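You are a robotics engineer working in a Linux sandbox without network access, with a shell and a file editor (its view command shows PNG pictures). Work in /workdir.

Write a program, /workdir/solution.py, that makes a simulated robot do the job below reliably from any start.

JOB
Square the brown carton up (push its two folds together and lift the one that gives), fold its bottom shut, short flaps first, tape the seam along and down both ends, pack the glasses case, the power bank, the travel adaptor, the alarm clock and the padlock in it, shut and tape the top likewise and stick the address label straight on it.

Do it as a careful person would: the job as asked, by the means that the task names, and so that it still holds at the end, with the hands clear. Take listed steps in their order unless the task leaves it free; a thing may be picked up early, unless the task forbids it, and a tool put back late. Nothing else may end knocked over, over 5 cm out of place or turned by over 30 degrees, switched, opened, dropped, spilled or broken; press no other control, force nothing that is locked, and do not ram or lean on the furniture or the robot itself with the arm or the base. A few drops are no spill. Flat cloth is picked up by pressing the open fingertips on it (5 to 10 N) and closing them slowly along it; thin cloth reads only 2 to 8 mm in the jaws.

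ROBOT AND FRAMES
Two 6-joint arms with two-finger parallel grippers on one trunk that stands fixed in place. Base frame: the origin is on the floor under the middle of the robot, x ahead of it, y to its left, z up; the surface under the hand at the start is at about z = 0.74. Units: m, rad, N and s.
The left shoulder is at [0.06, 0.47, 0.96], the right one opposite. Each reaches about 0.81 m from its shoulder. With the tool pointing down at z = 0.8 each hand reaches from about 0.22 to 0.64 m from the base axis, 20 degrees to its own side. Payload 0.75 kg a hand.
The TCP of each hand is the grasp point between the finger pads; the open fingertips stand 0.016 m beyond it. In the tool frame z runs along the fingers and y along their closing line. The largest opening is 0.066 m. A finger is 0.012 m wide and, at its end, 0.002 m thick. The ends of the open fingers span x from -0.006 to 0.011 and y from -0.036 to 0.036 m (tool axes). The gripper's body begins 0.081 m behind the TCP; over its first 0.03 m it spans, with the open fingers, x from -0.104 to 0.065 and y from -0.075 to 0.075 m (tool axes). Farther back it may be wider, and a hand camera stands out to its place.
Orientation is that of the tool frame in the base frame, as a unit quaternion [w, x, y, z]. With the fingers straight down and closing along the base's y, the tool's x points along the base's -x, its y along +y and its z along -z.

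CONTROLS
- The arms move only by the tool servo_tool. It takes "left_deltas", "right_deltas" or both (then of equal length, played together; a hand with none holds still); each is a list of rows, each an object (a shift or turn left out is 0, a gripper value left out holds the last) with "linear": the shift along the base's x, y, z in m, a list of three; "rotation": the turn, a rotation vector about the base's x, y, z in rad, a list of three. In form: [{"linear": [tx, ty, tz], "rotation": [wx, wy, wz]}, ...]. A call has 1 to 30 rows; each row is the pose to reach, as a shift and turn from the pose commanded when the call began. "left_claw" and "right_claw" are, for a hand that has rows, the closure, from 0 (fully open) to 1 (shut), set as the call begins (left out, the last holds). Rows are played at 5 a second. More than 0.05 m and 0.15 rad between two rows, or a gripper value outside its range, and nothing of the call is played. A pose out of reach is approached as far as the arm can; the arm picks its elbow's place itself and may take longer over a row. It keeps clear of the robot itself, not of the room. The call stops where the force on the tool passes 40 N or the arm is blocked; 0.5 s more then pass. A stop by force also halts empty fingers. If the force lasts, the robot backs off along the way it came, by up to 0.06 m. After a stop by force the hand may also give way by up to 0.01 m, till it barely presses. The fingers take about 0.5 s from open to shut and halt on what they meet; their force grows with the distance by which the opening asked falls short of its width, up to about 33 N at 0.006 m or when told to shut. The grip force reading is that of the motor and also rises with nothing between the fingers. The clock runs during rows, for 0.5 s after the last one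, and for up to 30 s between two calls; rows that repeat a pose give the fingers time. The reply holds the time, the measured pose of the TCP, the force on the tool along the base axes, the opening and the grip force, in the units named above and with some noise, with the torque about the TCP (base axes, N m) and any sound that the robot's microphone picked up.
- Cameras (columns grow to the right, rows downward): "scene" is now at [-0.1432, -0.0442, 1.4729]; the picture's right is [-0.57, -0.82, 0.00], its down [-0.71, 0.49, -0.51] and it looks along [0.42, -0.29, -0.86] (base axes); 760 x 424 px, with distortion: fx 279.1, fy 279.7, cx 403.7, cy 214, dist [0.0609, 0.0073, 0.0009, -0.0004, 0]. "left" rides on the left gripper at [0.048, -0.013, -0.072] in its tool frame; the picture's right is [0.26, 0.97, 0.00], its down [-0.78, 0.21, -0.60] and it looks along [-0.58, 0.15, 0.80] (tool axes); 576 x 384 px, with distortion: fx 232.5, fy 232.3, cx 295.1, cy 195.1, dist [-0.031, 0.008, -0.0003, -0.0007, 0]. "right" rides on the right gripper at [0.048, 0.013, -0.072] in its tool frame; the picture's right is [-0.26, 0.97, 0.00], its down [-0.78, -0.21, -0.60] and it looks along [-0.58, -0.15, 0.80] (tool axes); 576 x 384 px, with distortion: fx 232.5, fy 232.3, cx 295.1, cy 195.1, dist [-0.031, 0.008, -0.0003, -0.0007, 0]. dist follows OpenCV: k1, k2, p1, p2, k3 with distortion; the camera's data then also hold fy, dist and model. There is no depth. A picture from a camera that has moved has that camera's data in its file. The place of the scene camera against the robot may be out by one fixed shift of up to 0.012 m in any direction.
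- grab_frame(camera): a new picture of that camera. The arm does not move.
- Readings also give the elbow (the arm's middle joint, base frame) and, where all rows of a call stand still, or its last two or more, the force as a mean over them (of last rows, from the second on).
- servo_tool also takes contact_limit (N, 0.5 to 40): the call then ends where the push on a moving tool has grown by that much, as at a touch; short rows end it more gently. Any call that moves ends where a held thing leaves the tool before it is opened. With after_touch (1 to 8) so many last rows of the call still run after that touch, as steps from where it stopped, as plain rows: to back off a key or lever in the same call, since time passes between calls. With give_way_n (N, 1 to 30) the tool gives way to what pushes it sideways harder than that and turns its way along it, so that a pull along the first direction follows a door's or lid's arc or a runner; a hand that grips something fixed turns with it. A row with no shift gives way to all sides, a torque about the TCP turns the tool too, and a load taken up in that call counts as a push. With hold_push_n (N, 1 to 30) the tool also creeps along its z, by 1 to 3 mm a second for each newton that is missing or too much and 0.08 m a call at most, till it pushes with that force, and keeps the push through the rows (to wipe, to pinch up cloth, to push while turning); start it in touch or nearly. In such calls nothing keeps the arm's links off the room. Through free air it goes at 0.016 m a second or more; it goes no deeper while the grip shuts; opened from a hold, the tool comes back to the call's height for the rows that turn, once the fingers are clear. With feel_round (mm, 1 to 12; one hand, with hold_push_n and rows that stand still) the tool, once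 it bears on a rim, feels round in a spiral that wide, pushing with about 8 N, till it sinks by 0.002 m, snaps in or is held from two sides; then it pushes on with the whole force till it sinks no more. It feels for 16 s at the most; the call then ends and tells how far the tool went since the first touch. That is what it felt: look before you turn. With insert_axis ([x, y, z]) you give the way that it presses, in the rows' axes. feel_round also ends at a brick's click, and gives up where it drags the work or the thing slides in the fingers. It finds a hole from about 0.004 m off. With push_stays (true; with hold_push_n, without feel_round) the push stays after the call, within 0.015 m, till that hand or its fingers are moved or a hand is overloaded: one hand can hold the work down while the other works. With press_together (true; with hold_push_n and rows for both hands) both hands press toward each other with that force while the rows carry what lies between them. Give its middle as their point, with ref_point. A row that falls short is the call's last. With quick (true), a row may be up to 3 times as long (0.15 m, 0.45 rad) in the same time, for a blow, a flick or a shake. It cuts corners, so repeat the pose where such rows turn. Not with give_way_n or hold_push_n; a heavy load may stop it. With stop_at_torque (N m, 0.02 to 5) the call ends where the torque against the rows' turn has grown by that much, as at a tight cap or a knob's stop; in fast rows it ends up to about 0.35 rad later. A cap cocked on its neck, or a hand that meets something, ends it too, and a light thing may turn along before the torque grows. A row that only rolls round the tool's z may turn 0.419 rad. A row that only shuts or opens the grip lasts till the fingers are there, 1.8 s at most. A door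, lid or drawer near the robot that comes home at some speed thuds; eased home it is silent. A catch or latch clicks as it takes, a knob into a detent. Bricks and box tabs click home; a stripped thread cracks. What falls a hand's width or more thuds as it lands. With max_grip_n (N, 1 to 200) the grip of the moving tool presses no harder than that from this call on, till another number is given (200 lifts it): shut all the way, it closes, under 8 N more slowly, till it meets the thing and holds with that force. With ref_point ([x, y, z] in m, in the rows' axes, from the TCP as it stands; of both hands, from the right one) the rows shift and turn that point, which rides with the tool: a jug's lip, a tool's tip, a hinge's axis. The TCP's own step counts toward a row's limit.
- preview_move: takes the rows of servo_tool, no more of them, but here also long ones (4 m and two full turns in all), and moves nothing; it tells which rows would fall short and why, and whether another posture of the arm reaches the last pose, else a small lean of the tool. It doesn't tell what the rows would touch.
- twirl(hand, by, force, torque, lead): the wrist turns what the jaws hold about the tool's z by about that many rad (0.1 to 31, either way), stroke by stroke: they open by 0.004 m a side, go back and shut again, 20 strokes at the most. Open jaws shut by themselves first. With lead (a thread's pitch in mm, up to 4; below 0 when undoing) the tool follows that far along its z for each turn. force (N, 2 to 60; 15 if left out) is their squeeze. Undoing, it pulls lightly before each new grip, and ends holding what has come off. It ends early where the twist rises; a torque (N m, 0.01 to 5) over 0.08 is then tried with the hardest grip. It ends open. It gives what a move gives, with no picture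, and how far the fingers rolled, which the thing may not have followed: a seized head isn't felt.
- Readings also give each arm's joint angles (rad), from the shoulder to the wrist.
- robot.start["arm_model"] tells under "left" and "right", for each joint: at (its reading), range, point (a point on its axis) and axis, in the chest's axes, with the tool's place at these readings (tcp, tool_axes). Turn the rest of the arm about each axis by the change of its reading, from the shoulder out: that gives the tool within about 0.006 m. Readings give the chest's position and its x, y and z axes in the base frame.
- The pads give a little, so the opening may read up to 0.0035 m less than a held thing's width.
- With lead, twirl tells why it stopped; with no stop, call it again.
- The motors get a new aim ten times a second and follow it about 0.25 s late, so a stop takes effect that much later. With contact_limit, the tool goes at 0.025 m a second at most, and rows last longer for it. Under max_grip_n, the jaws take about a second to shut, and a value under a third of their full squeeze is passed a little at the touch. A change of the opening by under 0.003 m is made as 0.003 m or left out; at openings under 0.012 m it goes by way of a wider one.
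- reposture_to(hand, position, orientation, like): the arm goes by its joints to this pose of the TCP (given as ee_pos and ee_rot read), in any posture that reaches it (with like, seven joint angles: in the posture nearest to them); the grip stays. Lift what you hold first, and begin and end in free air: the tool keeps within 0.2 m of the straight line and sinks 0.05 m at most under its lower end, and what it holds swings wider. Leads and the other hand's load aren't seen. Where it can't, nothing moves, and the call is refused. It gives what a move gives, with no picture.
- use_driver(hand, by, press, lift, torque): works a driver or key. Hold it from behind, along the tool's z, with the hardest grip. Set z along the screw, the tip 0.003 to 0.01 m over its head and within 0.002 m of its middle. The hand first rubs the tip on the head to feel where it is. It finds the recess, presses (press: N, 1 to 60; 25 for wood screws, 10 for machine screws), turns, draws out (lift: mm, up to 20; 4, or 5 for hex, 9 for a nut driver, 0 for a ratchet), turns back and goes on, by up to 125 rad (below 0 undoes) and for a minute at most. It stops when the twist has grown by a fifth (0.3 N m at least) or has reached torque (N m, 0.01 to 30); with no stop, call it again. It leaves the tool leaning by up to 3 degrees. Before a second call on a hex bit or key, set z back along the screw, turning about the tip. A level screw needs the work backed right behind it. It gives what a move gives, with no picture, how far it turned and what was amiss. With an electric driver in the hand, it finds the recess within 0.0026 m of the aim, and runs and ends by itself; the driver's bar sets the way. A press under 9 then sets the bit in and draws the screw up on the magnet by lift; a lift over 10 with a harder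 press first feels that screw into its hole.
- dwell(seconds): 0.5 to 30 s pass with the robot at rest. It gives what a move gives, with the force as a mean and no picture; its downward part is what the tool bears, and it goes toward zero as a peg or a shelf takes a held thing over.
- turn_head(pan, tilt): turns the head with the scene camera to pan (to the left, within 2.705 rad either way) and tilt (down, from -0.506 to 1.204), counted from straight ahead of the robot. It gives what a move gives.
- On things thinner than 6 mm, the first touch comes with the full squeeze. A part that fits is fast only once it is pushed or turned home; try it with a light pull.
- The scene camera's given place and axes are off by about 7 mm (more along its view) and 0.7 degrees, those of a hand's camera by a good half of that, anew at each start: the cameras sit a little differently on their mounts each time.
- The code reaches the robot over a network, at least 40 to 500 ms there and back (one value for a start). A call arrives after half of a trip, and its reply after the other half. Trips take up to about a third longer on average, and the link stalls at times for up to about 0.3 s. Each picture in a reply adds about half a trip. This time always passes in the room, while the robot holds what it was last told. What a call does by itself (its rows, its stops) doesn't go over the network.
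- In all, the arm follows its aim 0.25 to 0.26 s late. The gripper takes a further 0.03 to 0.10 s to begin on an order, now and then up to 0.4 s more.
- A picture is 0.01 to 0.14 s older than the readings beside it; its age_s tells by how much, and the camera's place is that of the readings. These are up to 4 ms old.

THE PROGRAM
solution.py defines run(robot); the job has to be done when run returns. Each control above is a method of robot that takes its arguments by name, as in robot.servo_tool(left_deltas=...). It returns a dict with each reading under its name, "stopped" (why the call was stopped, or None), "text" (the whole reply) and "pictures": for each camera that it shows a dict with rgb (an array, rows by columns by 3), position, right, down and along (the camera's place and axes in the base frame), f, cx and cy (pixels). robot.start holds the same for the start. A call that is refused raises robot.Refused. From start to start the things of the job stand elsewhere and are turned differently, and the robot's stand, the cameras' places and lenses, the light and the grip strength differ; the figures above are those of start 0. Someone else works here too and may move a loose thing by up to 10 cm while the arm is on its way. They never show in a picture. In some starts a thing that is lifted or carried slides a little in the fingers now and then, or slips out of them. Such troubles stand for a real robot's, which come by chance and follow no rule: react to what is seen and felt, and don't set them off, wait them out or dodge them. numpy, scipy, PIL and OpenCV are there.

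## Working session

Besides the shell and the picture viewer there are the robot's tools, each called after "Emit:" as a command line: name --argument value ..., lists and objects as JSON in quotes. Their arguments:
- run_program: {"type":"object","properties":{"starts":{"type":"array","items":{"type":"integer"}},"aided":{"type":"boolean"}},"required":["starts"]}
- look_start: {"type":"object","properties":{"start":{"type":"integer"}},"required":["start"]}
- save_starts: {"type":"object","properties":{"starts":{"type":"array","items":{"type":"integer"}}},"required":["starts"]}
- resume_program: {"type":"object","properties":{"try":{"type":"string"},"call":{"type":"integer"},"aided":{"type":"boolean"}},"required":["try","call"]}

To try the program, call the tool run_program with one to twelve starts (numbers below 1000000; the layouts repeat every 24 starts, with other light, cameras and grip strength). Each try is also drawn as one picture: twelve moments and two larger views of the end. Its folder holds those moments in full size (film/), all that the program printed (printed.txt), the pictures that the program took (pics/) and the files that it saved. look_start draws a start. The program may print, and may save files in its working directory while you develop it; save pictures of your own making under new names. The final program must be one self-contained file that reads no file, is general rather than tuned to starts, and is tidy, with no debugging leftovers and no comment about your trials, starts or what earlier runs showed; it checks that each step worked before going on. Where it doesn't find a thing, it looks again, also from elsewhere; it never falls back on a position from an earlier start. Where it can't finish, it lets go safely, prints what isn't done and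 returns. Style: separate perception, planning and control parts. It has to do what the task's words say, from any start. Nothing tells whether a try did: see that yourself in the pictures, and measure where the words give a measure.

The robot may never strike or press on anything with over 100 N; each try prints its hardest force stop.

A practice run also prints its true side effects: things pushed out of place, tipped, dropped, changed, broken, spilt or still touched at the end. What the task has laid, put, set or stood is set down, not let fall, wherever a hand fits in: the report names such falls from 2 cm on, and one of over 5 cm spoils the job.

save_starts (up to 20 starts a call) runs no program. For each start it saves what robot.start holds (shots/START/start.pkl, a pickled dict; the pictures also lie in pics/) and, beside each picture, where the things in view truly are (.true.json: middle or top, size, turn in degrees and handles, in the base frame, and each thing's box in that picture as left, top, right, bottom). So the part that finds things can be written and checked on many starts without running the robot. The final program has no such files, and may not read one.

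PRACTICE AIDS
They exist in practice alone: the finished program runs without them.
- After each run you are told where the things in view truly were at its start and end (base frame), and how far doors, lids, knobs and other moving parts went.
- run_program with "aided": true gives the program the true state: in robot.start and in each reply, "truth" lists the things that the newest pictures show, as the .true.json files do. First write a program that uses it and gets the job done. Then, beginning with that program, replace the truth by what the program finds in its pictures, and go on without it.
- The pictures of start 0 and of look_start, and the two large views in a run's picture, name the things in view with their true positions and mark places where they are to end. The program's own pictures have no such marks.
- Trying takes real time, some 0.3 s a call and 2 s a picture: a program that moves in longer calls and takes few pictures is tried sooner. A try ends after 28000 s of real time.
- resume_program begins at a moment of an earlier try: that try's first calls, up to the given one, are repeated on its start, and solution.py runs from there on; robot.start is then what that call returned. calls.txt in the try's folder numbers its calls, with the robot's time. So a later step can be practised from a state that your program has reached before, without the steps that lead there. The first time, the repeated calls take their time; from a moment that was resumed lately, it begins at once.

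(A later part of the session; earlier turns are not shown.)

```bash
cd /workdir; ls; wc -l src/*; cat solution.py; cat dev/core.py
```

```text
dev
pics
runs
shots
solution.py
src
start0
tmp
    23 src/00_head.py
   134 src/10_geometry.py
   121 src/20_arm.py
    84 src/25_things.py
   240 src/30_camera.py
    61 src/32_calibration.py
   128 src/34_finding.py
    82 src/40_route.py
   158 src/42_motions.py
   137 src/44_sites.py
    98 src/46_moving_items.py
   219 src/50_control.py
    93 src/55_bench.py
   180 src/60_job.py
   132 src/62_erecting.py
   124 src/64_shutting.py
    82 src/66_taping.py
  2096 total
import sys; sys.path.insert(0,'/workdir/dev')
from core import *
def slide(j): j.slide_shut(HIGH_TOP,'tape bottom')
def tape(j): j.tape(HIGH_TOP)
def back(j): j.set_down('right',*j.rig.right.taken)
def run(robot): steps(robot,Taping,[slide,lambda j:j.take_gun(),tape,back,fin],(95,235))
"dev access to the src parts, with logging and resume"
import glob,os,sys,pickle,time
import numpy as np
np.set_printoptions(precision=4,suppress=True,linewidth=160)
for _f in sorted(glob.glob('/workdir/src/*.py')): exec(compile(open(_f).read(),_f,'exec'))
exec(compile(open('/workdir/dev/hooks.py').read(),'/workdir/dev/hooks.py','exec'))
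```

```bash
cd /workdir; cat src/00_head* src/10_* src/25_* src/42_*
```

```text
"""Erect, pack, tape and label a carton with two arms.

Parts, in order: geometry, arm model, perception, planning, control, the job's steps.
Lengths are in m, forces in N; angles are in degrees, except joint angles and rotation vectors (rad).
"""
from collections import namedtuple
from functools import partial
from itertools import product

import cv2
import numpy as np
from scipy.sparse.csgraph import dijkstra
from scipy.spatial import ConvexHull, KDTree
from scipy.spatial.transform import Rotation

SIDES = ('left', 'right')
TABLE_Z = 0.74


class Trouble(Exception):
    """A step did not go as it should."""


# ======================================================================== geometry

X, Y, Z = np.eye(3)
ZERO = np.zeros(3)
rad, deg = np.radians, np.degrees
norm = np.linalg.norm


def vec(*values):
    return np.array(values, float)


def unit(v):
    return v / norm(v)


def sin(angle):
    return np.sin(rad(angle))


def cos(angle):
    return np.cos(rad(angle))


def wrap(angle, period=360):
    return (angle + period / 2) % period - period / 2


def heading(v):
    return deg(np.arctan2(v[1], v[0]))


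def spin(rotvec):
    return Rotation.from_rotvec(rotvec).as_matrix()


def turn(axis, angle):
    return spin(axis * rad(angle))


def rotvec_of(R):
    return Rotation.from_matrix(R).as_rotvec()


def tool(head, pitch, roll=0):
    """Tool axes from the fingers' heading and pitch below level; at roll 0 the jaws close level."""
    return turn(Z, head) @ turn(Y, 90 + pitch) @ turn(Z, roll)


def shifted(pose, by):
    return pose[0] + by, pose[1]


def separation(a, b, length, angle):
    """How far two poses lie apart, counted in this length or this angle (rad), whichever gives more."""
    return max(norm(b[0] - a[0]) / length, norm(rotvec_of(b[1] @ a[1].T)) / angle)


def between(a, b, fractions):
    """Poses at these fractions of the straight way from a to b."""
    turns = spin(np.outer(fractions, rotvec_of(b[1] @ a[1].T)))
    return [(a[0] + f * (b[0] - a[0]), T @ a[1]) for f, T in zip(fractions, turns)]


class Frame:
    """A level frame on the table: W is its first axis, U the one to the left of W."""

    def __init__(self, x, y, yaw):
        self.x, self.y, self.yaw = float(x), float(y), float(yaw)
        self.R = turn(Z, yaw)
        self.W, self.U = self.R[:, 0], self.R[:, 1]
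        self.origin, self.numbers = vec(x, y, 0), vec(x, y, yaw)

    def at(self, w, u, z):
        return self.origin + self.R @ vec(w, u, z)

    def world(self, points):
        return self.origin + points @ self.R.T

    def local(self, points):
        return (points - self.origin) @ self.R

    def moved(self, w=0.0, u=0.0, yaw=0.0):
        return Frame(*self.at(w, u, 0)[:2], self.yaw + yaw)

    def pose(self, local):
        """A pose given in this frame, in the base frame."""
        return self.world(local[0]), self.R @ local[1]

    def relative(self, pose):
        """A pose given in the base frame, in this frame."""
        return self.local(pose[0]), self.R.T @ pose[1]

    def poses(self, local):
        return [self.pose(pose) for pose in local]

    def gap(self, other):
        """Distance and turn to another frame."""
        return norm(self.origin - other.origin), abs(wrap(self.yaw - other.yaw))

    def __repr__(self):
        return f'({self.x:.4f}, {self.y:.4f}, {self.yaw:.1f})'


BASE = Frame(0, 0, 0)


class Block:
    """An upright box that stands in the arms' way."""

    def __init__(self, frame, w, u, z):
        low, high = np.array([w, u, z], float).T
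        self.frame, self.centre, self.half = frame, (low + high) / 2, (high - low) / 2

    def distance(self, points):
        d = np.abs(self.frame.local(points) - self.centre) - self.half
        return norm(np.maximum(d, 0), axis=-1) + np.minimum(d.max(-1), 0)


def brick(x, y, z, rounding=0.0):
    """Corner points of a box between these limits, with its edges rounded."""
    low, high = np.array([x, y, z], float).T
    signs = np.array(list(product((-1, 1), repeat=3)))
    corners = (low + high) / 2 + signs * ((high - low) / 2 - rounding)
    if not rounding:
        return corners
    bulge = np.array([unit(vec(*d)) for d in product((0, 1), repeat=3) if any(d)])
    return (corners[:, None] + rounding * signs[:, None] * bulge).reshape(-1, 3)


def drum(x, y, radius, z):
    return np.array([(x + radius * cos(a), y + radius * sin(a), end) for a in range(0, 360, 15) for end in z])


# ======================================================================== the things

BOARD = 0.0035
INNER_U, INNER_W = 0.25, 0.195                 # the carton's inside, along the seam and across it
HALF_U, HALF_W = (INNER_U + BOARD) / 2, (INNER_W + BOARD) / 2
HALF_HEIGHT, FLAP = 0.0485, 0.099
HIGH_TOP = 0.9363                              # the shut face while the carton stands on its open flaps
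LOW_TOP = 0.8398                               # and while it stands on its shut bottom
FLOOR = TABLE_Z + 2 * BOARD

Item = namedtuple('Item', 'length width height rounding')
ITEMS = {'glasses case': Item(0.14, 0.052, 0.034, 0.008), 'power bank': Item(0.092, 0.048, 0.022, 0.005),
         'travel adaptor': Item(0.048, 0.048, 0.038, 0.004), 'alarm clock': Item(0.056, 0.054, 0.025, 0.004),
         'padlock': Item(0.037, 0.038, 0.018, 0.002)}
SHACKLE = 0.027                                # how far it stands out of the padlock's body, along W

GUN_Z = 0.769                                  # the gun's middle plane while it lies on its side
GUN_MASS, GUN_CENTRE, ROLLER = 0.37, vec(0.03, 0, 0), vec(0.143, -0.048, 0)
LABEL_Z, LABEL_LENGTH, LABEL_WIDTH = 0.815, 0.13, 0.092


def tube(shear, upper=(0, 0, 0, 0), lower=(0, 0, 0, 0)):
    """The carton's walls and flaps, with the tube's axis along z and the long walls along y.

    shear is the angle of the short walls (90 is square). The flaps' angles (0 is open, 90 shut, None left out)
    come in the order near, left, far, right.
    """
    across = INNER_W * vec(sin(shear), -cos(shear), 0)
    ring = np.array([-INNER_U * Y, INNER_U * Y, INNER_U * Y + 2 * across, 2 * across - INNER_U * Y]) / 2 - across / 2
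    panels = []
    for wall in range(4):
        a, b = ring[wall], ring[(wall + 1) % 4]
        along, half = unit(b - a), norm(b - a) / 2
        out = np.cross(Z, along)
        middle, hinge = (a + b + BOARD * out) / 2, HALF_HEIGHT - BOARD * (wall % 2)
        panels.append(middle + brick((-half, half), (-BOARD / 2, BOARD / 2), (-hinge, hinge)) @ [along, out, Z])
        for end, angle in ((Z, upper[wall]), (-Z, lower[wall])):
            if angle is not None:
                axes = [along, cos(angle) * out + sin(angle) * end, cos(angle) * end - sin(angle) * out]
                flap = brick((0.003 - half, half - 0.003), (-BOARD / 2, BOARD / 2), (0, FLAP))
                panels.append(middle + hinge * end + flap @ axes)
    return panels


def lying_carton(frame, shear):
    """The panels of the tube that lies on a long wall, whose middle is the frame's origin."""
    centre = vec(0, -INNER_W / 2 * cos(shear), TABLE_Z + BOARD + INNER_W / 2 * sin(shear))
    return [frame.world(centre + panel @ [Z, Y, -X]) for panel in tube(shear)]


def standing_carton(frame, top, upper=(0, 0, 0, 0), shear=90):
    """The panels of the carton that stands round the frame's origin, with its upper creases below this top."""
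    lower = (0, 0, 0, 0) if top == HIGH_TOP else (None,) * 4
    return [frame.world(panel + (top - BOARD / 2 - HALF_HEIGHT) * Z) for panel in tube(shear, upper, lower)]


def item_solid(name):
    length, width, height, rounding = ITEMS[name]
    return brick((-length / 2, length / 2), (-width / 2, width / 2), (TABLE_Z, TABLE_Z + height), rounding)


def item_block(name, frame):
    length, width, height, _ = ITEMS[name]
    return Block(frame, (-length / 2, length / 2 + SHACKLE * (name == 'padlock')), (-width / 2, width / 2), (0, TABLE_Z + height))


def gun_solids():
    """The gun's handle and roll. Its x runs from handle to roll, its z along the roll's axis."""
    return [brick((-0.15, -0.025), (-0.028, -0.006), (-0.017, 0.017), 0.005), drum(0.04, 0.011, 0.053, (-0.024, 0.024))]


def gun_blocks(frame):
    return {'gun': Block(frame, (-0.02, 0.157), (-0.062, 0.066), (0, 0.797)),
            'gun handle': Block(frame, (-0.152, 0), (-0.03, -0.004), (0, 0.788))}


def label_solid(z):
    return brick((-LABEL_LENGTH / 2, LABEL_LENGTH / 2), (-LABEL_WIDTH / 2, LABEL_WIDTH / 2), (z, z + 0.0005))


def feeder_block(label):
    return Block(label, (-LABEL_LENGTH / 2, 0.08), (-0.06, 0.06), (0, LABEL_Z + 0.002))


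# ======================================================================== planning: the hands' poses
#
# These poses are given in the carton's frame: x (W) points away from the robot, y (U) to the left along the seam.
# `end` is +1 for the left short side and -1 for the right; `side` is +1 for the far long side and -1 for the near.

END_OF = {'left': 1, 'right': -1}

# the tube's shear, the push that brings its folds together, and the push down on the fold that rises
SQUARING = ((2, 18, 0), (8, 18, 0), (14, 15, 1), (25, 10, 1.5), (45, 6, 2), (60, 6, 4), (75, 6, 7), (90, 4, 4),
            (105, 5, 6), (116, 3, 7))
# the carton's turn about U and the height of its middle, to stand it up and to turn it over
STANDING_UP = ((0, 0.86), (25, 0.905), (50, 0.925), (75, 0.912), (90, 0.897), (90, 0.883))
TURNING_OVER = ((0, 0.897), (20, 0.928), (45, 0.938), (70, 0.932), (100, 0.905), (130, 0.888), (155, 0.865),
                (180, 0.83), (180, 0.805), (180, 0.792))
# the roller's u and height over the top, the gun's tilt, and its push along U and up
TAPE_START = ((-0.1405, -0.036, 50, 5, 0), (-0.1405, -0.022, 50, 5, 1), (-0.1405, -0.008, 45, 5, 1),
              (-0.14, 0.006, 32, 3, 1), (-0.132, 0.013, 20, 2.5, 0), (-0.12, 0.012, 8, 1.5, -2.5),
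              (-0.11, 0.012, 0, 1.5, -6), (-0.09, 0.012, -6, 1.5, -6), (-0.04, 0.012, -9, 1.5, -6),
              (0.02, 0.012, -12, 1.5, -6))
TAPE_END = ((0.06, 0.012, -18, 1.5, -6), (0.09, 0.012, -26, 1.5, -6), (0.115, 0.012, -35, 1, -6),
            (0.125, 0.012, -52, 0, -3), (0.134, 0.011, -56, 0, -1), (0.139, 0.005, -59, -1, 0),
            (0.14, -0.002, -60, -3, 0), (0.1405, -0.012, -63, -6, -1), (0.1405, -0.03, -63, -6, -1.5),
            (0.1405, -0.05, -63, -6, -1.5))
# each item's lane (far or near) and u in the carton, the end that the hand's camera faces, and the hand's tilt
PLACES = {'glasses case': (-1, -0.043, -1, 0), 'power bank': (1, -0.068, -1, 8), 'travel adaptor': (1, 0.012, 1, 0),
          'alarm clock': (-1, 0.066, 1, 9), 'padlock': (1, 0.066, 1, 9)}
GUN_GRIP = vec(-0.037, -0.017, -0.007)         # where the TCP lies in the gun's frame
GUN_LEAN, GUN_DROOP = 44, 50                   # the hand's lean toward the handle as it takes the gun, and once it hangs


def on_flat_carton(side, frame, gap=0.0):
    """An open hand pressed on the flat carton, leaning toward its shoulder."""
    point = vec(-0.04, 0.06, 0.75 + gap) if side == 'left' else vec(-0.02, -0.17, 0.752 + gap)
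    return tip_at(point, tool(heading(frame.world(point) - SHOULDER[side]) - frame.yaw, 45 if side == 'left' else 70))


def at_low_fold(back=0.0):
    """The left fingertips on the table against the flat carton's left fold."""
    return tip_at(vec(-0.02, 0.1255 + back, TABLE_Z + 0.002), tool(-68, 51, -90))


LEFT_ASIDE = shifted(at_low_fold(0.08), 0.02 * Z)


def at_rising_fold(shear, back=0.0):
    """The right fingers overhanging the fold that rises."""
    point = vec(0, -0.1215 - 0.1965 * cos(shear) - back, 0.737 + 0.1965 * sin(shear))
    return tip_at(point, tool(90, np.interp(shear, (20, 70, 90, 130), (85, 120, 112, 95))), vec(-0.006, 0, 0.016))


def raising_fold(shear):
    """Past square the left hand's rail holds the wall back, so that the tube's foot slides to the right."""
    return at_rising_fold(shear, 0.12 * np.tan(rad(max(shear - 88, 0))))


def beside_lying(shear, end, gap=0.0):
    return shifted(standing_up(0, 0.84, end, gap), -0.125 / np.tan(rad(shear)) * Y)


def standing_up(angle, z, end, gap=0.0):
    """An open hand on a short wall of the tube, which has been turned up by an angle."""
    T = turn(Y, angle)
    return tip_at(z * Z + T @ vec(0, end * (HALF_U + gap), 0.025), T @ tool(-90 * end, 0, 90 * (end > 0)))


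def turning_over(angle, z, end, gap=0.0):
    """An open hand on a short wall; it comes from above before the turn and after it."""
    pitch = np.interp(angle, (0, 45, 120, 180), (-22, 0, 0, 25))
    return tip_at(vec(0, end * (HALF_U + BOARD / 2 + gap), z), turn(Y, 180 - angle) @ tool(-90 * end, pitch))


def flap_axes(outward, angle):
    """The directions along a flap that is folded in by an angle, and out of its outer face."""
    return cos(angle) * Z - sin(angle) * outward, cos(angle) * outward + sin(angle) * Z


def on_short_flap(end, angle, top, gap=0.0):
    along, out = flap_axes(end * Y, angle)
    point = vec(0, end * HALF_U, top - 1.5 * BOARD) + 0.06 * along + (0.005 + gap) * out
    return tip_at(point, tool(-90 * end, np.interp(angle, (0, 100, 125), (28, 30, 53))))


def fork(top, height, u=0.0):
    """The open right hand over the gap between the short flaps, with a fingertip for each."""
    return tip_at(vec(-0.005, u, top - BOARD + height), tool(0, 76))


def on_long_flap(side, angle, top, radius, u, gap):
    along, out = flap_axes(side * X, angle)
    return vec(side * HALF_W, u, top - BOARD / 2) + radius * along + gap * out


def pinching(side, angle, top, u=0.103):
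    """The left hand's hold on a long flap's left corner."""
    return tip_at(on_long_flap(side, angle, top, 0.08, u, 0), turn(Y, -side * angle) @ tool(-90, 12))


def pressing_near_flap(angle, top, gap=0.0):
    return tip_at(on_long_flap(-1, angle, top, 0.06, -0.02, 0.005 + gap), tool(0, 60))


def straddling(angle, top, gap=0.0):
    """The open left hand's far finger on the far flap; at 90 degrees it has a finger on each side of the seam."""
    point = on_long_flap(1, angle, top, np.interp(angle, (40, 90), (0.075, 0.066)), 0.09, 0.005 + gap)
    return tip_at(point - 0.0335 * X, tool(-90, np.interp(angle, (40, 90), (42, 34))))


def steering(top, gap=0.0):
    """The open right hand across the right end of the seam."""
    return tip_at(vec(0, -0.075, top + 0.002 + gap), tool(75, 65))


def anchoring(top, gap=0.0):
    """The left hand on the far left corner, out of the gun's way."""
    return tip_at(vec(0.088, 0.112, top + 0.002 + gap), tool(-116, 18))


def grasping(yaw, pitch, lean=0, back=0.0):
    """A hold on an item, in the item's frame; the jaws close across its length if yaw is 0 or 180."""
    R = turn(Z, yaw) @ turn(X, lean) @ tool(0, pitch)
    point, _ = tip_at((TABLE_Z + 0.003 + 0.02 * abs(sin(lean))) * Z, R, vec(0.0037, 0, 0.016 * sin(pitch)))
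    return point * (0, 0, 1) - (0.0037 * R[:, 0]) * (1, 1, 0) + back * unit(Z - R[:, 2]), R


def stowing(name):
    """The right hand's way from over the open carton down to an item's place; it leans to keep off the flaps."""
    lane, u, end, tilt = PLACES[name]
    R = turn(Y, -15 * lane) @ turn(X, tilt * end) @ tool(-90 * end, 90)
    entry = vec(0.024 * lane, end * (0.02 + 0.09 * sin(tilt)), FLOOR)
    point = vec(0.046 * lane, u, FLOOR + 0.028 + ITEMS[name].length / 4 * sin(tilt)) - 0.0037 * R[:, 0]
    return [(entry + 0.245 * Z, R), (entry + 0.08 * Z, R), (point + 0.045 * Z, R), (point, R)]


def gun_in_hand(lean):
    """The hand's axes in the gun's frame."""
    return tool(0, 90 - lean, 180)


def at_gun(lean=GUN_LEAN, back=0.0):
    """The hold on the gun that lies on the table, in its frame."""
    R = gun_in_hand(lean)
    return GUN_GRIP + GUN_Z * Z + back * unit(1.5 * Z - R[:, 2]), R


def taping(u, height, tilt, top, lean=GUN_DROOP):
    """The pose that puts the gun's roller over the seam's line."""
    ahead = sin(tilt) * Y - cos(tilt) * Z
    gun = np.column_stack([ahead, np.cross(-X, ahead), -X])
    return vec(0, u, top + height) + gun @ (GUN_GRIP - ROLLER), gun @ gun_in_hand(lean)


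def gun_balls():
    """Balls that fill the held gun, in the tool frame."""
    balls = np.array([(0.04, 0.011, 0, 0.053), (0.105, -0.03, 0, 0.028), (0.135, -0.04, 0, 0.02), (-0.02, -0.017, 0, 0.022),
                      (-0.06, -0.017, 0, 0.02), (-0.1, -0.017, 0, 0.02), (-0.135, -0.017, 0, 0.02)])
    return np.c_[(balls[:, :3] - GUN_GRIP) @ gun_in_hand(GUN_DROOP), balls[:, 3]]
```

```bash
cd /workdir; cat src/20_* src/40_* src/44_* src/46_*
```

```text
# ======================================================================== arm model

SHOULDER = {'left': vec(0.06, 0.47, 0.96), 'right': vec(0.06, -0.47, 0.96)}
JOINT_SIGN = {'left': vec(-1, 1, 1, -1, 1, -1), 'right': vec(1, 1, 1, 1, 1, 1)}
JOINT_LOW = vec(-3.0543, -1.8151, 0.0349, -3.0543, -1.8326, -3.0543)
JOINT_HIGH = vec(3.0543, 1.2217, 3.1067, 3.0543, 2.1991, 3.0543)
ELBOW_BENT = 0.72                      # a straighter elbow misreads forces
UPPER_ARM, FOREARM, HAND = vec(0.0596, 0, 0.3), 0.3, 0.1997
FINGERTIP = vec(0.0037, 0, 0.016)
MAX_OPENING = 0.066
SAG = vec(0.011, 0.003, 0.0026, 0.013, 0.013, 0.03)          # rad per N m of the arm's own weight
GIVE = vec(0.011, 0.0038, 0.0044, 0.013, 0.013, 0.096)       # rad per N m of any other load


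def about(axis, angle):
    """Rotation matrices about the y (1) or z (2) axis for an array of angles."""
    R = np.zeros(np.shape(angle) + (3, 3))
    i, j = (axis + 1) % 3, (axis + 2) % 3
    R[..., axis, axis] = 1
    R[..., i, i] = R[..., j, j] = np.cos(angle)
    R[..., j, i] = np.sin(angle)
    R[..., i, j] = -R[..., j, i]
    return R


def chain(side, q):
    """Elbow, wrist, TCP and the six links' axes; q may hold many postures."""
    q = q * JOINT_SIGN[side]
    axes = [about(2, q[..., 0])]
    for joint, axis in enumerate((1, 1, 2, 1, 2), 1):
        axes.append(axes[-1] @ about(axis, q[..., joint]))
    elbow = SHOULDER[side] + axes[1] @ UPPER_ARM
    wrist = elbow + axes[2][..., 2] * FOREARM
    return elbow, wrist, wrist + axes[5][..., 2] * HAND, axes


def forward(side, q):
    _, _, tcp, axes = chain(side, q)
    return tcp, axes[5]


def stacked(poses):
    return np.array([p for p, _ in poses]), np.array([R for _, R in poses])


def inverse(side, p, R):
    """Both wrist postures for poses of any shape, as (..., 2, 6); out of reach the elbow comes out straight."""
    w = p - R[..., 2] * HAND - SHOULDER[side]
    upper, crook = norm(UPPER_ARM), np.arctan2(UPPER_ARM[0], UPPER_ARM[2])
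    bend = np.arccos(np.clip(((w * w).sum(-1) - upper ** 2 - FOREARM ** 2) / (2 * upper * FOREARM), -1, 1))
    waist = np.arctan2(w[..., 1], w[..., 0])
    lift = (np.arctan2(np.hypot(w[..., 0], w[..., 1]), w[..., 2]) - crook
            - np.arctan2(FOREARM * np.sin(bend), upper + FOREARM * np.cos(bend)))
    M = (about(2, waist) @ about(1, lift + bend + crook)).swapaxes(-1, -2) @ R
    both = [np.stack([waist, lift, bend + crook, np.arctan2(s * M[..., 1, 2], s * M[..., 0, 2]),
                      s * np.arccos(np.clip(M[..., 2, 2], -1, 1)), np.arctan2(s * M[..., 2, 1], -s * M[..., 2, 0])], -1)
            for s in (1, -1)]
    return np.stack(both, -2) * JOINT_SIGN[side]


def follow(pairs, q):
    """From pairs of postures (..., steps, 2, 6), those that follow on q without a jump."""
    path = []
    for pair in np.moveaxis(pairs, -3, 0):
        first, second = pair[..., 0, :], pair[..., 1, :]
        q = np.where(np.abs(first - q).sum(-1, keepdims=True) < np.abs(second - q).sum(-1, keepdims=True), first, second)
        path.append(q)
    return np.stack(path, -2)


def slack(path):
    """How far runs of postures (..., steps, 6) keep from the joints' ends, a straight elbow and a wrist flip (rad)."""
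    room = np.minimum(np.minimum(path - JOINT_LOW, JOINT_HIGH - path).min(-1), path[..., 2] - ELBOW_BENT).min(-1)
    return np.minimum(room, 1.6 - 2 * np.abs(np.diff(path, axis=-2)).max((-1, -2), initial=0))


def joint_torques(side, q, loads):
    """Torques from loads given as (point, force, number of joints that bear it)."""
    elbow, wrist, _, axes = chain(side, q)
    directions = np.array([R[:, a] for R, a in zip(axes, (2, 1, 1, 2, 1, 2))]) * JOINT_SIGN[side][:, None]
    pivots = np.array([SHOULDER[side], SHOULDER[side], elbow, wrist, wrist, wrist])
    torques = np.zeros(6)
    for point, force, n in loads:
        torques[:n] += (np.cross(point - pivots[:n], force) * directions[:n]).sum(1)
    return torques


def own_weight(side, q):
    elbow, wrist, _, axes = chain(side, q)
    masses = ((0.8, 0.3 * SHOULDER[side] + 0.7 * elbow, 2), (0.32, 0.65 * elbow + 0.35 * wrist, 3),
              (0.41, 0.17 * elbow + 0.83 * wrist, 4), (0.115, wrist + axes[5][:, 2] * 0.047, 5),
              (0.55, wrist + axes[5] @ vec(-0.012, 0, 0.1), 6))
    return joint_torques(side, q, [(point, -9.81 * mass * Z, n) for mass, point, n in masses])


def tip_at(point, R, tip=FINGERTIP):
    """The pose that puts the middle of the fingertips at a point."""
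    return point - R @ tip, R


def hand_balls(opening=MAX_OPENING):
    """Balls (x, y, z, radius) in the tool frame that fill the gripper; the first eight are the fingers."""
    fingers = [(x, s * (opening / 2 + y), z, r) for x, y, z, r in
               ((0.004, 0.001, 0.011, 0.005), (0.003, 0.005, -0.004, 0.008),
                (0.002, 0.011, -0.024, 0.014), (0.0, 0.011, -0.05, 0.022)) for s in (1, -1)]
    rail = [(0, y, -0.093, 0.02) for y in (-0.058, -0.03, 0, 0.03, 0.058)]
    cameras = [(-0.082, 0, -0.105, 0.028), (-0.045, 0, -0.12, 0.02), (0.05, 0.01, -0.085, 0.017),
               (0.05, -0.01, -0.085, 0.017)]
    motors = [(0, 0, -0.13, 0.035), (0, 0, -0.165, 0.035), (0, 0, -0.2, 0.038)]
    return np.array(fingers + rail + cameras + motors)


def arm_balls(side, q, hand):
    """Centres (..., balls, 3) and radii of the balls that fill a whole arm."""
    elbow, wrist, tcp, axes = chain(side, q)
    links = [elbow + f * (wrist - elbow) for f in (0, 0.2, 0.4, 0.6, 0.8)]
    links += [elbow + f * (SHOULDER[side] - elbow) for f in (0.2, 0.4)]
    centres = np.concatenate([tcp[..., None, :] + hand[:, :3] @ axes[5].swapaxes(-1, -2), np.stack(links, -2)], -2)
    return centres, np.r_[hand[:, 3], [0.04] * len(links)]


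# ======================================================================== planning

JOINT_REACH = vec(0.5, 0.5, 0.4, 0.15, 0.2, 0.1)      # about how far the hand goes per rad of each joint
ROBOT_BODY = [Block(BASE, (-0.5, 0.18), (-0.59, 0.59), (0, 0.835))] + [
    Block(Frame(0.06, y, 0), (-0.07, 0.06), (-0.06, 0.06), (0, 1.0)) for y in (0.47, -0.47)]


def clearance(side, q, hand, blocks, other=None):
    """Least distance of the arm from the blocks and from the other arm's balls, for each posture."""
    centres, radii = arm_balls(side, q, hand)
    gaps = np.min([block.distance(centres) for block in blocks], 0) - radii
    if other is not None:
        apart = norm(centres[..., None, :] - other[0], axis=-1) - other[1]
        gaps = np.minimum(gaps, apart.min(-1) - radii)
    return gaps.min(-1)


def filled_in(poses, step=0.03, angle=0.12):
    """The straight ways between poses, cut into short steps."""
    dense = [poses[0]]
    for a, b in zip(poses, poses[1:]):
        n = int(separation(a, b, step, angle)) + 1
        dense += between(a, b, np.arange(1, n + 1) / n)
    return dense


def best_postures(side, p, R, now=None):
    """For motions given as poses (..., steps), the slack and the postures with the better of the two wrist postures."""
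    pairs = inverse(side, p, R)
    paths = follow(pairs[..., None, :, :, :], pairs[..., 0, :, :])
    room = slack(paths)
    merit = room if now is None else np.minimum(room, 0.15) - 0.002 * np.abs(paths[..., 0, :] - now).sum(-1)
    first = merit[..., 0] > merit[..., 1]
    return np.where(first, room[..., 0], room[..., 1]), np.where(first[..., None, None], paths[..., 0, :, :], paths[..., 1, :, :])


def plan_route(start, goal, gap, margin):
    """Postures from start to goal whose joining lines keep gap(postures) above the margin."""
    ends = np.array([start, goal])
    gaps_at_ends = gap(ends)

    def free(q):
        away = norm((q[:, None] - ends) * JOINT_REACH, axis=-1)
        return gap(q) > np.minimum(margin, (gaps_at_ends - 0.002 + 0.2 * away).min(1))

    def line_is_free(a, b):
        n = int(norm((b - a) * JOINT_REACH) / 0.012) + 2
        return free(a + np.linspace(0, 1, n)[:, None] * (b - a)).all()

    if line_is_free(start, goal):
        return ends
    random = np.random.default_rng(0)
    nodes, tested = ends, {(0, 1): False}
    for spread in (0.12, 0.25, 0.4, 0.6, 0.9):
        along = np.clip(random.uniform(-0.4, 1.4, (90, 1)), 0, 1)
        noise = random.normal(size=(90, 6)) * vec(0.6, 1, 1, 0.7, 1, 0.5) - vec(0, 0.8, 0, 0, 0, 0)
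        new = np.clip(start + along * (goal - start) + spread * noise, JOINT_LOW + 0.1, JOINT_HIGH - 0.1)
        new = new[new[:, 2] > ELBOW_BENT]
        nodes = np.r_[nodes, new[free(new)]]
        cost = norm((nodes[:, None] - nodes) * JOINT_REACH, axis=-1) + 0.05
        for (i, j), is_free in tested.items():
            if not is_free:
                cost[i, j] = cost[j, i] = np.inf
        for _ in range(250):
            length, previous = dijkstra(cost, indices=1, return_predecessors=True)
            if not np.isfinite(length[0]):
                break
            route = [0]
            while route[-1] != 1:
                route.append(previous[route[-1]])
            for i, j in zip(route, route[1:]):
                edge = min(i, j), max(i, j)
                if edge not in tested:
                    tested[edge] = line_is_free(nodes[i], nodes[j])
                if not tested[edge]:
                    cost[i, j] = cost[j, i] = np.inf
                    break
            else:
                return nodes[route]
    raise Trouble('the arm finds no free way')


# ======================================================================== planning: where the carton is worked on

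class Stage:
    """What one stage of the work needs: the hands' motions, and room and table for the carton, in its frame."""

    def __init__(self, motions, body, feet):
        self.motions = [(side, *stacked(filled_in(poses, 0.04, 0.16))) for side, poses in motions]
        self.body, self.feet = body, np.array([(w, u, TABLE_Z) for w, u in feet])

    def __add__(self, other):
        both = Stage([], np.r_[self.body, other.body], np.r_[self.feet, other.feet][:, :2])
        both.motions = self.motions + other.motions
        return both

    def rate(self, sites, table, blocks, floor=-0.5):
        """For sites (x, y, yaw), how well the stage can be done there: 1 is amply, 0 barely."""
        R, origin = about(2, rad(sites[:, 2])), np.c_[sites[:, :2], np.zeros(len(sites))]
        feet = origin[:, None] + self.feet @ R.swapaxes(1, 2)
        score = -Block(BASE, table[:2], table[2:4], (0, 2)).distance(feet).max(1) / 0.02
        live = score > floor
        body = origin[live, None] + self.body @ R[live].swapaxes(1, 2)
        score[live] = np.minimum(score[live], np.min([block.distance(body).min(1) for block in blocks], 0) / 0.02)
        for clear in (False, True):
            for side, p, axes in self.motions:
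                live = score > floor
                room, paths = best_postures(side, origin[live, None] + p @ R[live].swapaxes(1, 2), R[live, None] @ axes)
                rating = clearance(side, paths, hand_balls(), blocks).min(1) / 0.015 if clear else room / 0.15
                score[live] = np.minimum(score[live], rating)
        return score

    def swept(self, site):
        """Balls (x, y, z, radius) that the carton and the arms pass through at a site."""
        balls = [np.c_[site.world(self.body), np.full(len(self.body), 0.015)]]
        for side, p, axes in self.motions:
            centres, radii = arm_balls(side, best_postures(side, site.world(p), site.R @ axes)[1], hand_balls())
            balls.append(np.c_[centres.reshape(-1, 3), np.tile(radii, len(centres))])
        return np.concatenate(balls)


def slab(w, u, z, step=0.03):
    """Points that fill a level rectangle."""
    ws, us = (np.linspace(low, high, int((high - low) / step) + 2) for low, high in (w, u))
    return np.array([(a, b, z) for a in ws for b in us])


FOOTPRINT = slab((-0.102, 0.102), (-0.129, 0.129), TABLE_Z + 0.01)
FLAT_PRINT = slab((-0.148, 0.148), (-0.32, 0.13), TABLE_Z + 0.01)
STANDING_FEET = ((-0.06, -0.12), (-0.06, 0.12))


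def squaring_stage():
    rising = [at_rising_fold(2, 0.02)] + [raising_fold(shear) for shear, _, _ in SQUARING] + [at_rising_fold(140, 0.06)]
    motions = [('left', [shifted(at_low_fold(0.02), 0.04 * Z), at_low_fold(), LEFT_ASIDE]), ('right', rising)]
    motions += [(side, [shifted(standing_up(*step, end), -0.06 * Y) for step in ((0, 0.84),) + STANDING_UP[:2]])
                for side, end in END_OF.items()]
    return Stage(motions, FLAT_PRINT, ((-0.06, -0.32), (-0.06, 0.14)))


def standing_up_stage():
    return Stage([(side, [standing_up(*step, end) for step in STANDING_UP] + [standing_up(*STANDING_UP[-1], end, 0.03)])
                  for side, end in END_OF.items()], FOOTPRINT, STANDING_FEET)


def closing_stage(top):
    motions = [(side, [on_short_flap(end, 0, top, 0.03)] + [on_short_flap(end, angle, top) for angle in (0, 60, most)])
               for side, end, most in (('left', 1, 100), ('right', -1, 118))]
    motions += [('left', [pinching(side, 0, top, 0.15)] + [pinching(side, angle, top) for angle in (0, 40, 78)])
                for side in (1, -1)]
    motions += [('right', [fork(top, 0.1), fork(top, 0)]), ('right', [pressing_near_flap(78, top, 0.05)]),
                ('left', [straddling(37, top, 0.02), straddling(90, top)])]
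    return Stage(motions, FOOTPRINT, ((-0.07, -0.11), (-0.07, 0.11)))


def taping_stage(top):
    gun = [taping(-0.18, -0.03, 50, top)] + [taping(*step[:3], top) for step in TAPE_START + TAPE_END]
    return Stage([('right', gun + [taping(0.15, -0.05, -35, top)]), ('left', [straddling(90, top)]),
                  ('left', [anchoring(top)])], FOOTPRINT, ((-0.025, 0.09), (0, 0.12)))


def turning_stage():
    return Stage([(side, [turning_over(*TURNING_OVER[0], end, 0.03)] + [turning_over(*step, end) for step in TURNING_OVER])
                  for side, end in END_OF.items()], FOOTPRINT, STANDING_FEET)


def packing_stage():
    return Stage([('right', stowing(name)) for name in ITEMS], FOOTPRINT, STANDING_FEET)


SITES = np.array(list(product(np.arange(0.3, 0.58, 0.01), np.arange(-0.42, -0.05, 0.015), range(-10, 55, 5))))


def choose_site(stage, table, blocks, near):
    """The best site for a stage; among ample ones, the nearest to a frame."""
    for floor in (0.5, 0, -1, -9):
        score = stage.rate(SITES, table, blocks, floor)
        if score.max() > floor:
            break
    return Frame(*SITES[np.argmax(np.minimum(score, 1) - norm((SITES - near.numbers) * (1, 1, 0.003), axis=1))])


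def plan_sites(table, blocks, flat):
    """For each stage of the work, the stage and a site that is near to the neighbouring stage's."""
    right_of_middle = Frame(0.42, -0.27, 25)
    plan = {}
    for name, stage, near in (('tape bottom', taping_stage(HIGH_TOP), right_of_middle),
                              ('shut bottom', closing_stage(HIGH_TOP), 'tape bottom'),
                              ('stand up', standing_up_stage(), 'shut bottom'), ('square', squaring_stage(), flat),
                              ('turn over', turning_stage(), 'tape bottom'),
                              ('pack', turning_stage() + packing_stage(), Frame(0.42, -0.3, 12)),
                              ('tape top', taping_stage(LOW_TOP), right_of_middle),
                              ('shut top', closing_stage(LOW_TOP), 'tape top')):
        plan[name] = stage, choose_site(stage, table, blocks, plan[near][1] if near in plan else near)
    return plan


def frames_between(a, b, count):
    ends = np.array([a.numbers, (b.x, b.y, a.yaw + wrap(b.yaw - a.yaw))])
    return [Frame(*values) for values in np.linspace(*ends, count)]


def plan_slide(start, goal, body, table, blocks):
    """Frames along which a carton with these body points slides past the blocks."""
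    halfway = frames_between(start, goal, 3)[1]

    def way(bend):
        middle = Frame(*(halfway.numbers + bend))
        return frames_between(start, middle, 4) + frames_between(middle, goal, 4)[1:]

    def merit(bend):
        points = np.array([frame.world(body) for frame in way(bend)[1:]])
        room = min(min(block.distance(points).min() for block in blocks), halfway.x + bend[0] - table[0] - 0.05)
        return min(room, 0.02) - 0.05 * norm(bend * (1, 1, 0.003))

    swing = wrap(goal.yaw - start.yaw) / 2
    return way(max(np.array(list(product((0, -0.025, -0.05), (0, -0.03, 0.03), (0, -swing, swing)))), key=merit))


# ======================================================================== planning: moving items about

SPOTS = np.array(list(product(np.arange(0.24, 0.63, 0.02), np.arange(-1.04, 0.46, 0.02), range(0, 360, 30))))
Carry = namedtuple('Carry', 'merit side hold spot')


def holds(name, for_packing=False):
    """The ways to hold an item, as (yaw, pitch, lean), the plainest first."""
    yaws = (0, 180) if ITEMS[name].length > 1.5 * ITEMS[name].width or name == 'padlock' else (0, 90, 180, 270)
    if for_packing:
        return [(yaw, 90, 0) for yaw in yaws if name != 'padlock' or yaw == 180]
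    return sorted(product(yaws, (90, 75, 60, 45, 105, 120), (0, -12, 12)), key=awkwardness)


def awkwardness(hold):
    return abs(hold[1] - 90) / 200 + abs(hold[2]) / 50


def holding_stage(side, name, hold):
    block = item_block(name, BASE)
    body = slab(*np.c_[block.centre - block.half, block.centre + block.half][:2], TABLE_Z + 0.01, 0.05)
    return Stage([(side, [grasping(*hold, 0.07), grasping(*hold)])], body, body[:, :2])


def rate_holds(side, name, options, spots, table, blocks):
    """For each spot, the rating of the best of these holds."""
    return np.max([holding_stage(side, name, hold).rate(spots, table, blocks, 0) for hold in options], 0)


def rate_hold_here(side, name, hold, frame, fixed, loose):
    """How well an item can be taken where it lies; the fingers may brush the loose things beside it."""
    p, R = stacked(frame.poses([grasping(*hold, 0.07), grasping(*hold, 0.03), grasping(*hold)]))
    room, path = best_postures(side, p, R)
    brush = clearance(side, path, hand_balls(ITEMS[name].width + 0.01), loose + fixed).min()
    return min(room / 0.15, clearance(side, path, hand_balls(), fixed).min() / 0.005, 1) + min(brush, 0.003) / 0.015 - 0.2


def out_of_the_way(name, spots, swept):
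    """Which spots keep an item clear of the balls that the work sweeps through."""
    item = ITEMS[name]
    low = swept[swept[:, 2] - swept[:, 3] < TABLE_Z + item.height + 0.015]
    body = holding_stage('left', name, holds(name)[0]).body
    points = np.c_[spots[:, :2], np.zeros(len(spots))][:, None] + body @ about(2, rad(spots[:, 2])).swapaxes(1, 2)
    distance, nearest = KDTree(low[:, :2]).query(points[..., :2])
    return (distance - low[nearest, 3]).min(1) > 0.015


def plan_carry(name, frame, worth, table, fixed, loose):
    """The best way to bring an item to one of SPOTS, whose worth is given for each hand; None if there is none."""
    best = Carry(0, None, None, None)
    for side, values in worth.items():
        spots, values = SPOTS[values > 0], values[values > 0]
        here = [(rate_hold_here(side, name, hold, frame, fixed, loose), hold) for hold in holds(name)]
        here = sorted((entry for entry in here if entry[0] > -0.3), key=lambda entry: awkwardness(entry[1]) - entry[0])
        for rating, hold in here[:10] if len(spots) else ():
            there = holding_stage(side, name, hold).rate(spots, table, fixed + loose, 0.3)
            way = norm(spots[:, :2] - frame.numbers[:2], axis=1) + np.abs(wrap(spots[:, 2] - frame.yaw)) / 1000
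            merit = np.where(there > 0.3, values + rating + np.minimum(there, 1) - awkwardness(hold) - way, 0)
            if merit.max() > best.merit:
                best = Carry(merit.max(), side, hold, Frame(*spots[merit.argmax()]))
    return best if best.side else None


def plan_move(name, frame, wanted, table, fixed, loose):
    """A carry to a spot that is wanted, or else to one from which the other hand can go on."""
    carry = plan_carry(name, frame, dict.fromkeys(SIDES, wanted), table, fixed, loose)
    if carry is None:
        plain = [hold for hold in holds(name) if hold[1] in (90, 60) and not hold[2]]
        worth = {side: 3.0 * (rate_holds(other, name, plain, SPOTS, table, fixed + loose) > 0.7)
                 for side, other in (SIDES, SIDES[::-1])}
        carry = plan_carry(name, frame, worth, table, fixed, loose)
    if carry is None:
        raise Trouble(f'there is no way to move the {name}')
    return carry


def calibration_postures(side, target, view, now, blocks, count=7):
    """Postures, as different as may be, from which this view's camera sees a point on the table."""
    p0, R0 = forward(side, view.reading)
    eye, ray = R0.T @ (view.told[0] - p0), R0.T @ view.told[1] @ unit(vec(0, -0.15, 1))
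    head, pitch, roll, distance = np.random.default_rng(1).uniform((-180, 5, -180, 0.2), (180, 100, 180, 0.42), (6000, 4)).T
    R = about(2, rad(head)) @ about(1, rad(90 + pitch)) @ about(2, rad(roll))
    p = target - (R @ ray) * distance[:, None] - R @ eye
    keep = (p[:, 2] > 0.89) & (p[:, 2] < 1.1) & (p[:, 0] > 0.25) & ((R @ ray)[:, 2] < -0.55)
    q = inverse(side, p[keep], R[keep]).reshape(-1, 6)
    q = q[(slack(q[:, None]) > 0.2) & (clearance(side, q, hand_balls(), blocks) > 0.04)]
    if len(q) < count:
        raise Trouble(f'the {side} camera gets no good view of the table')
    weights = vec(1, 2, 2, 1, 1, 0.4)
    chosen = [norm((q - now) * weights, axis=1).argmin()]
    while len(chosen) < count:
        chosen.append(norm((q[:, None] - q[chosen]) * weights, axis=-1).min(1).argmax())
    tour = [now]
    while chosen:
        tour.append(q[chosen.pop(np.abs(q[chosen] - tour[-1]).sum(1).argmin())])
    return tour[1:]
```

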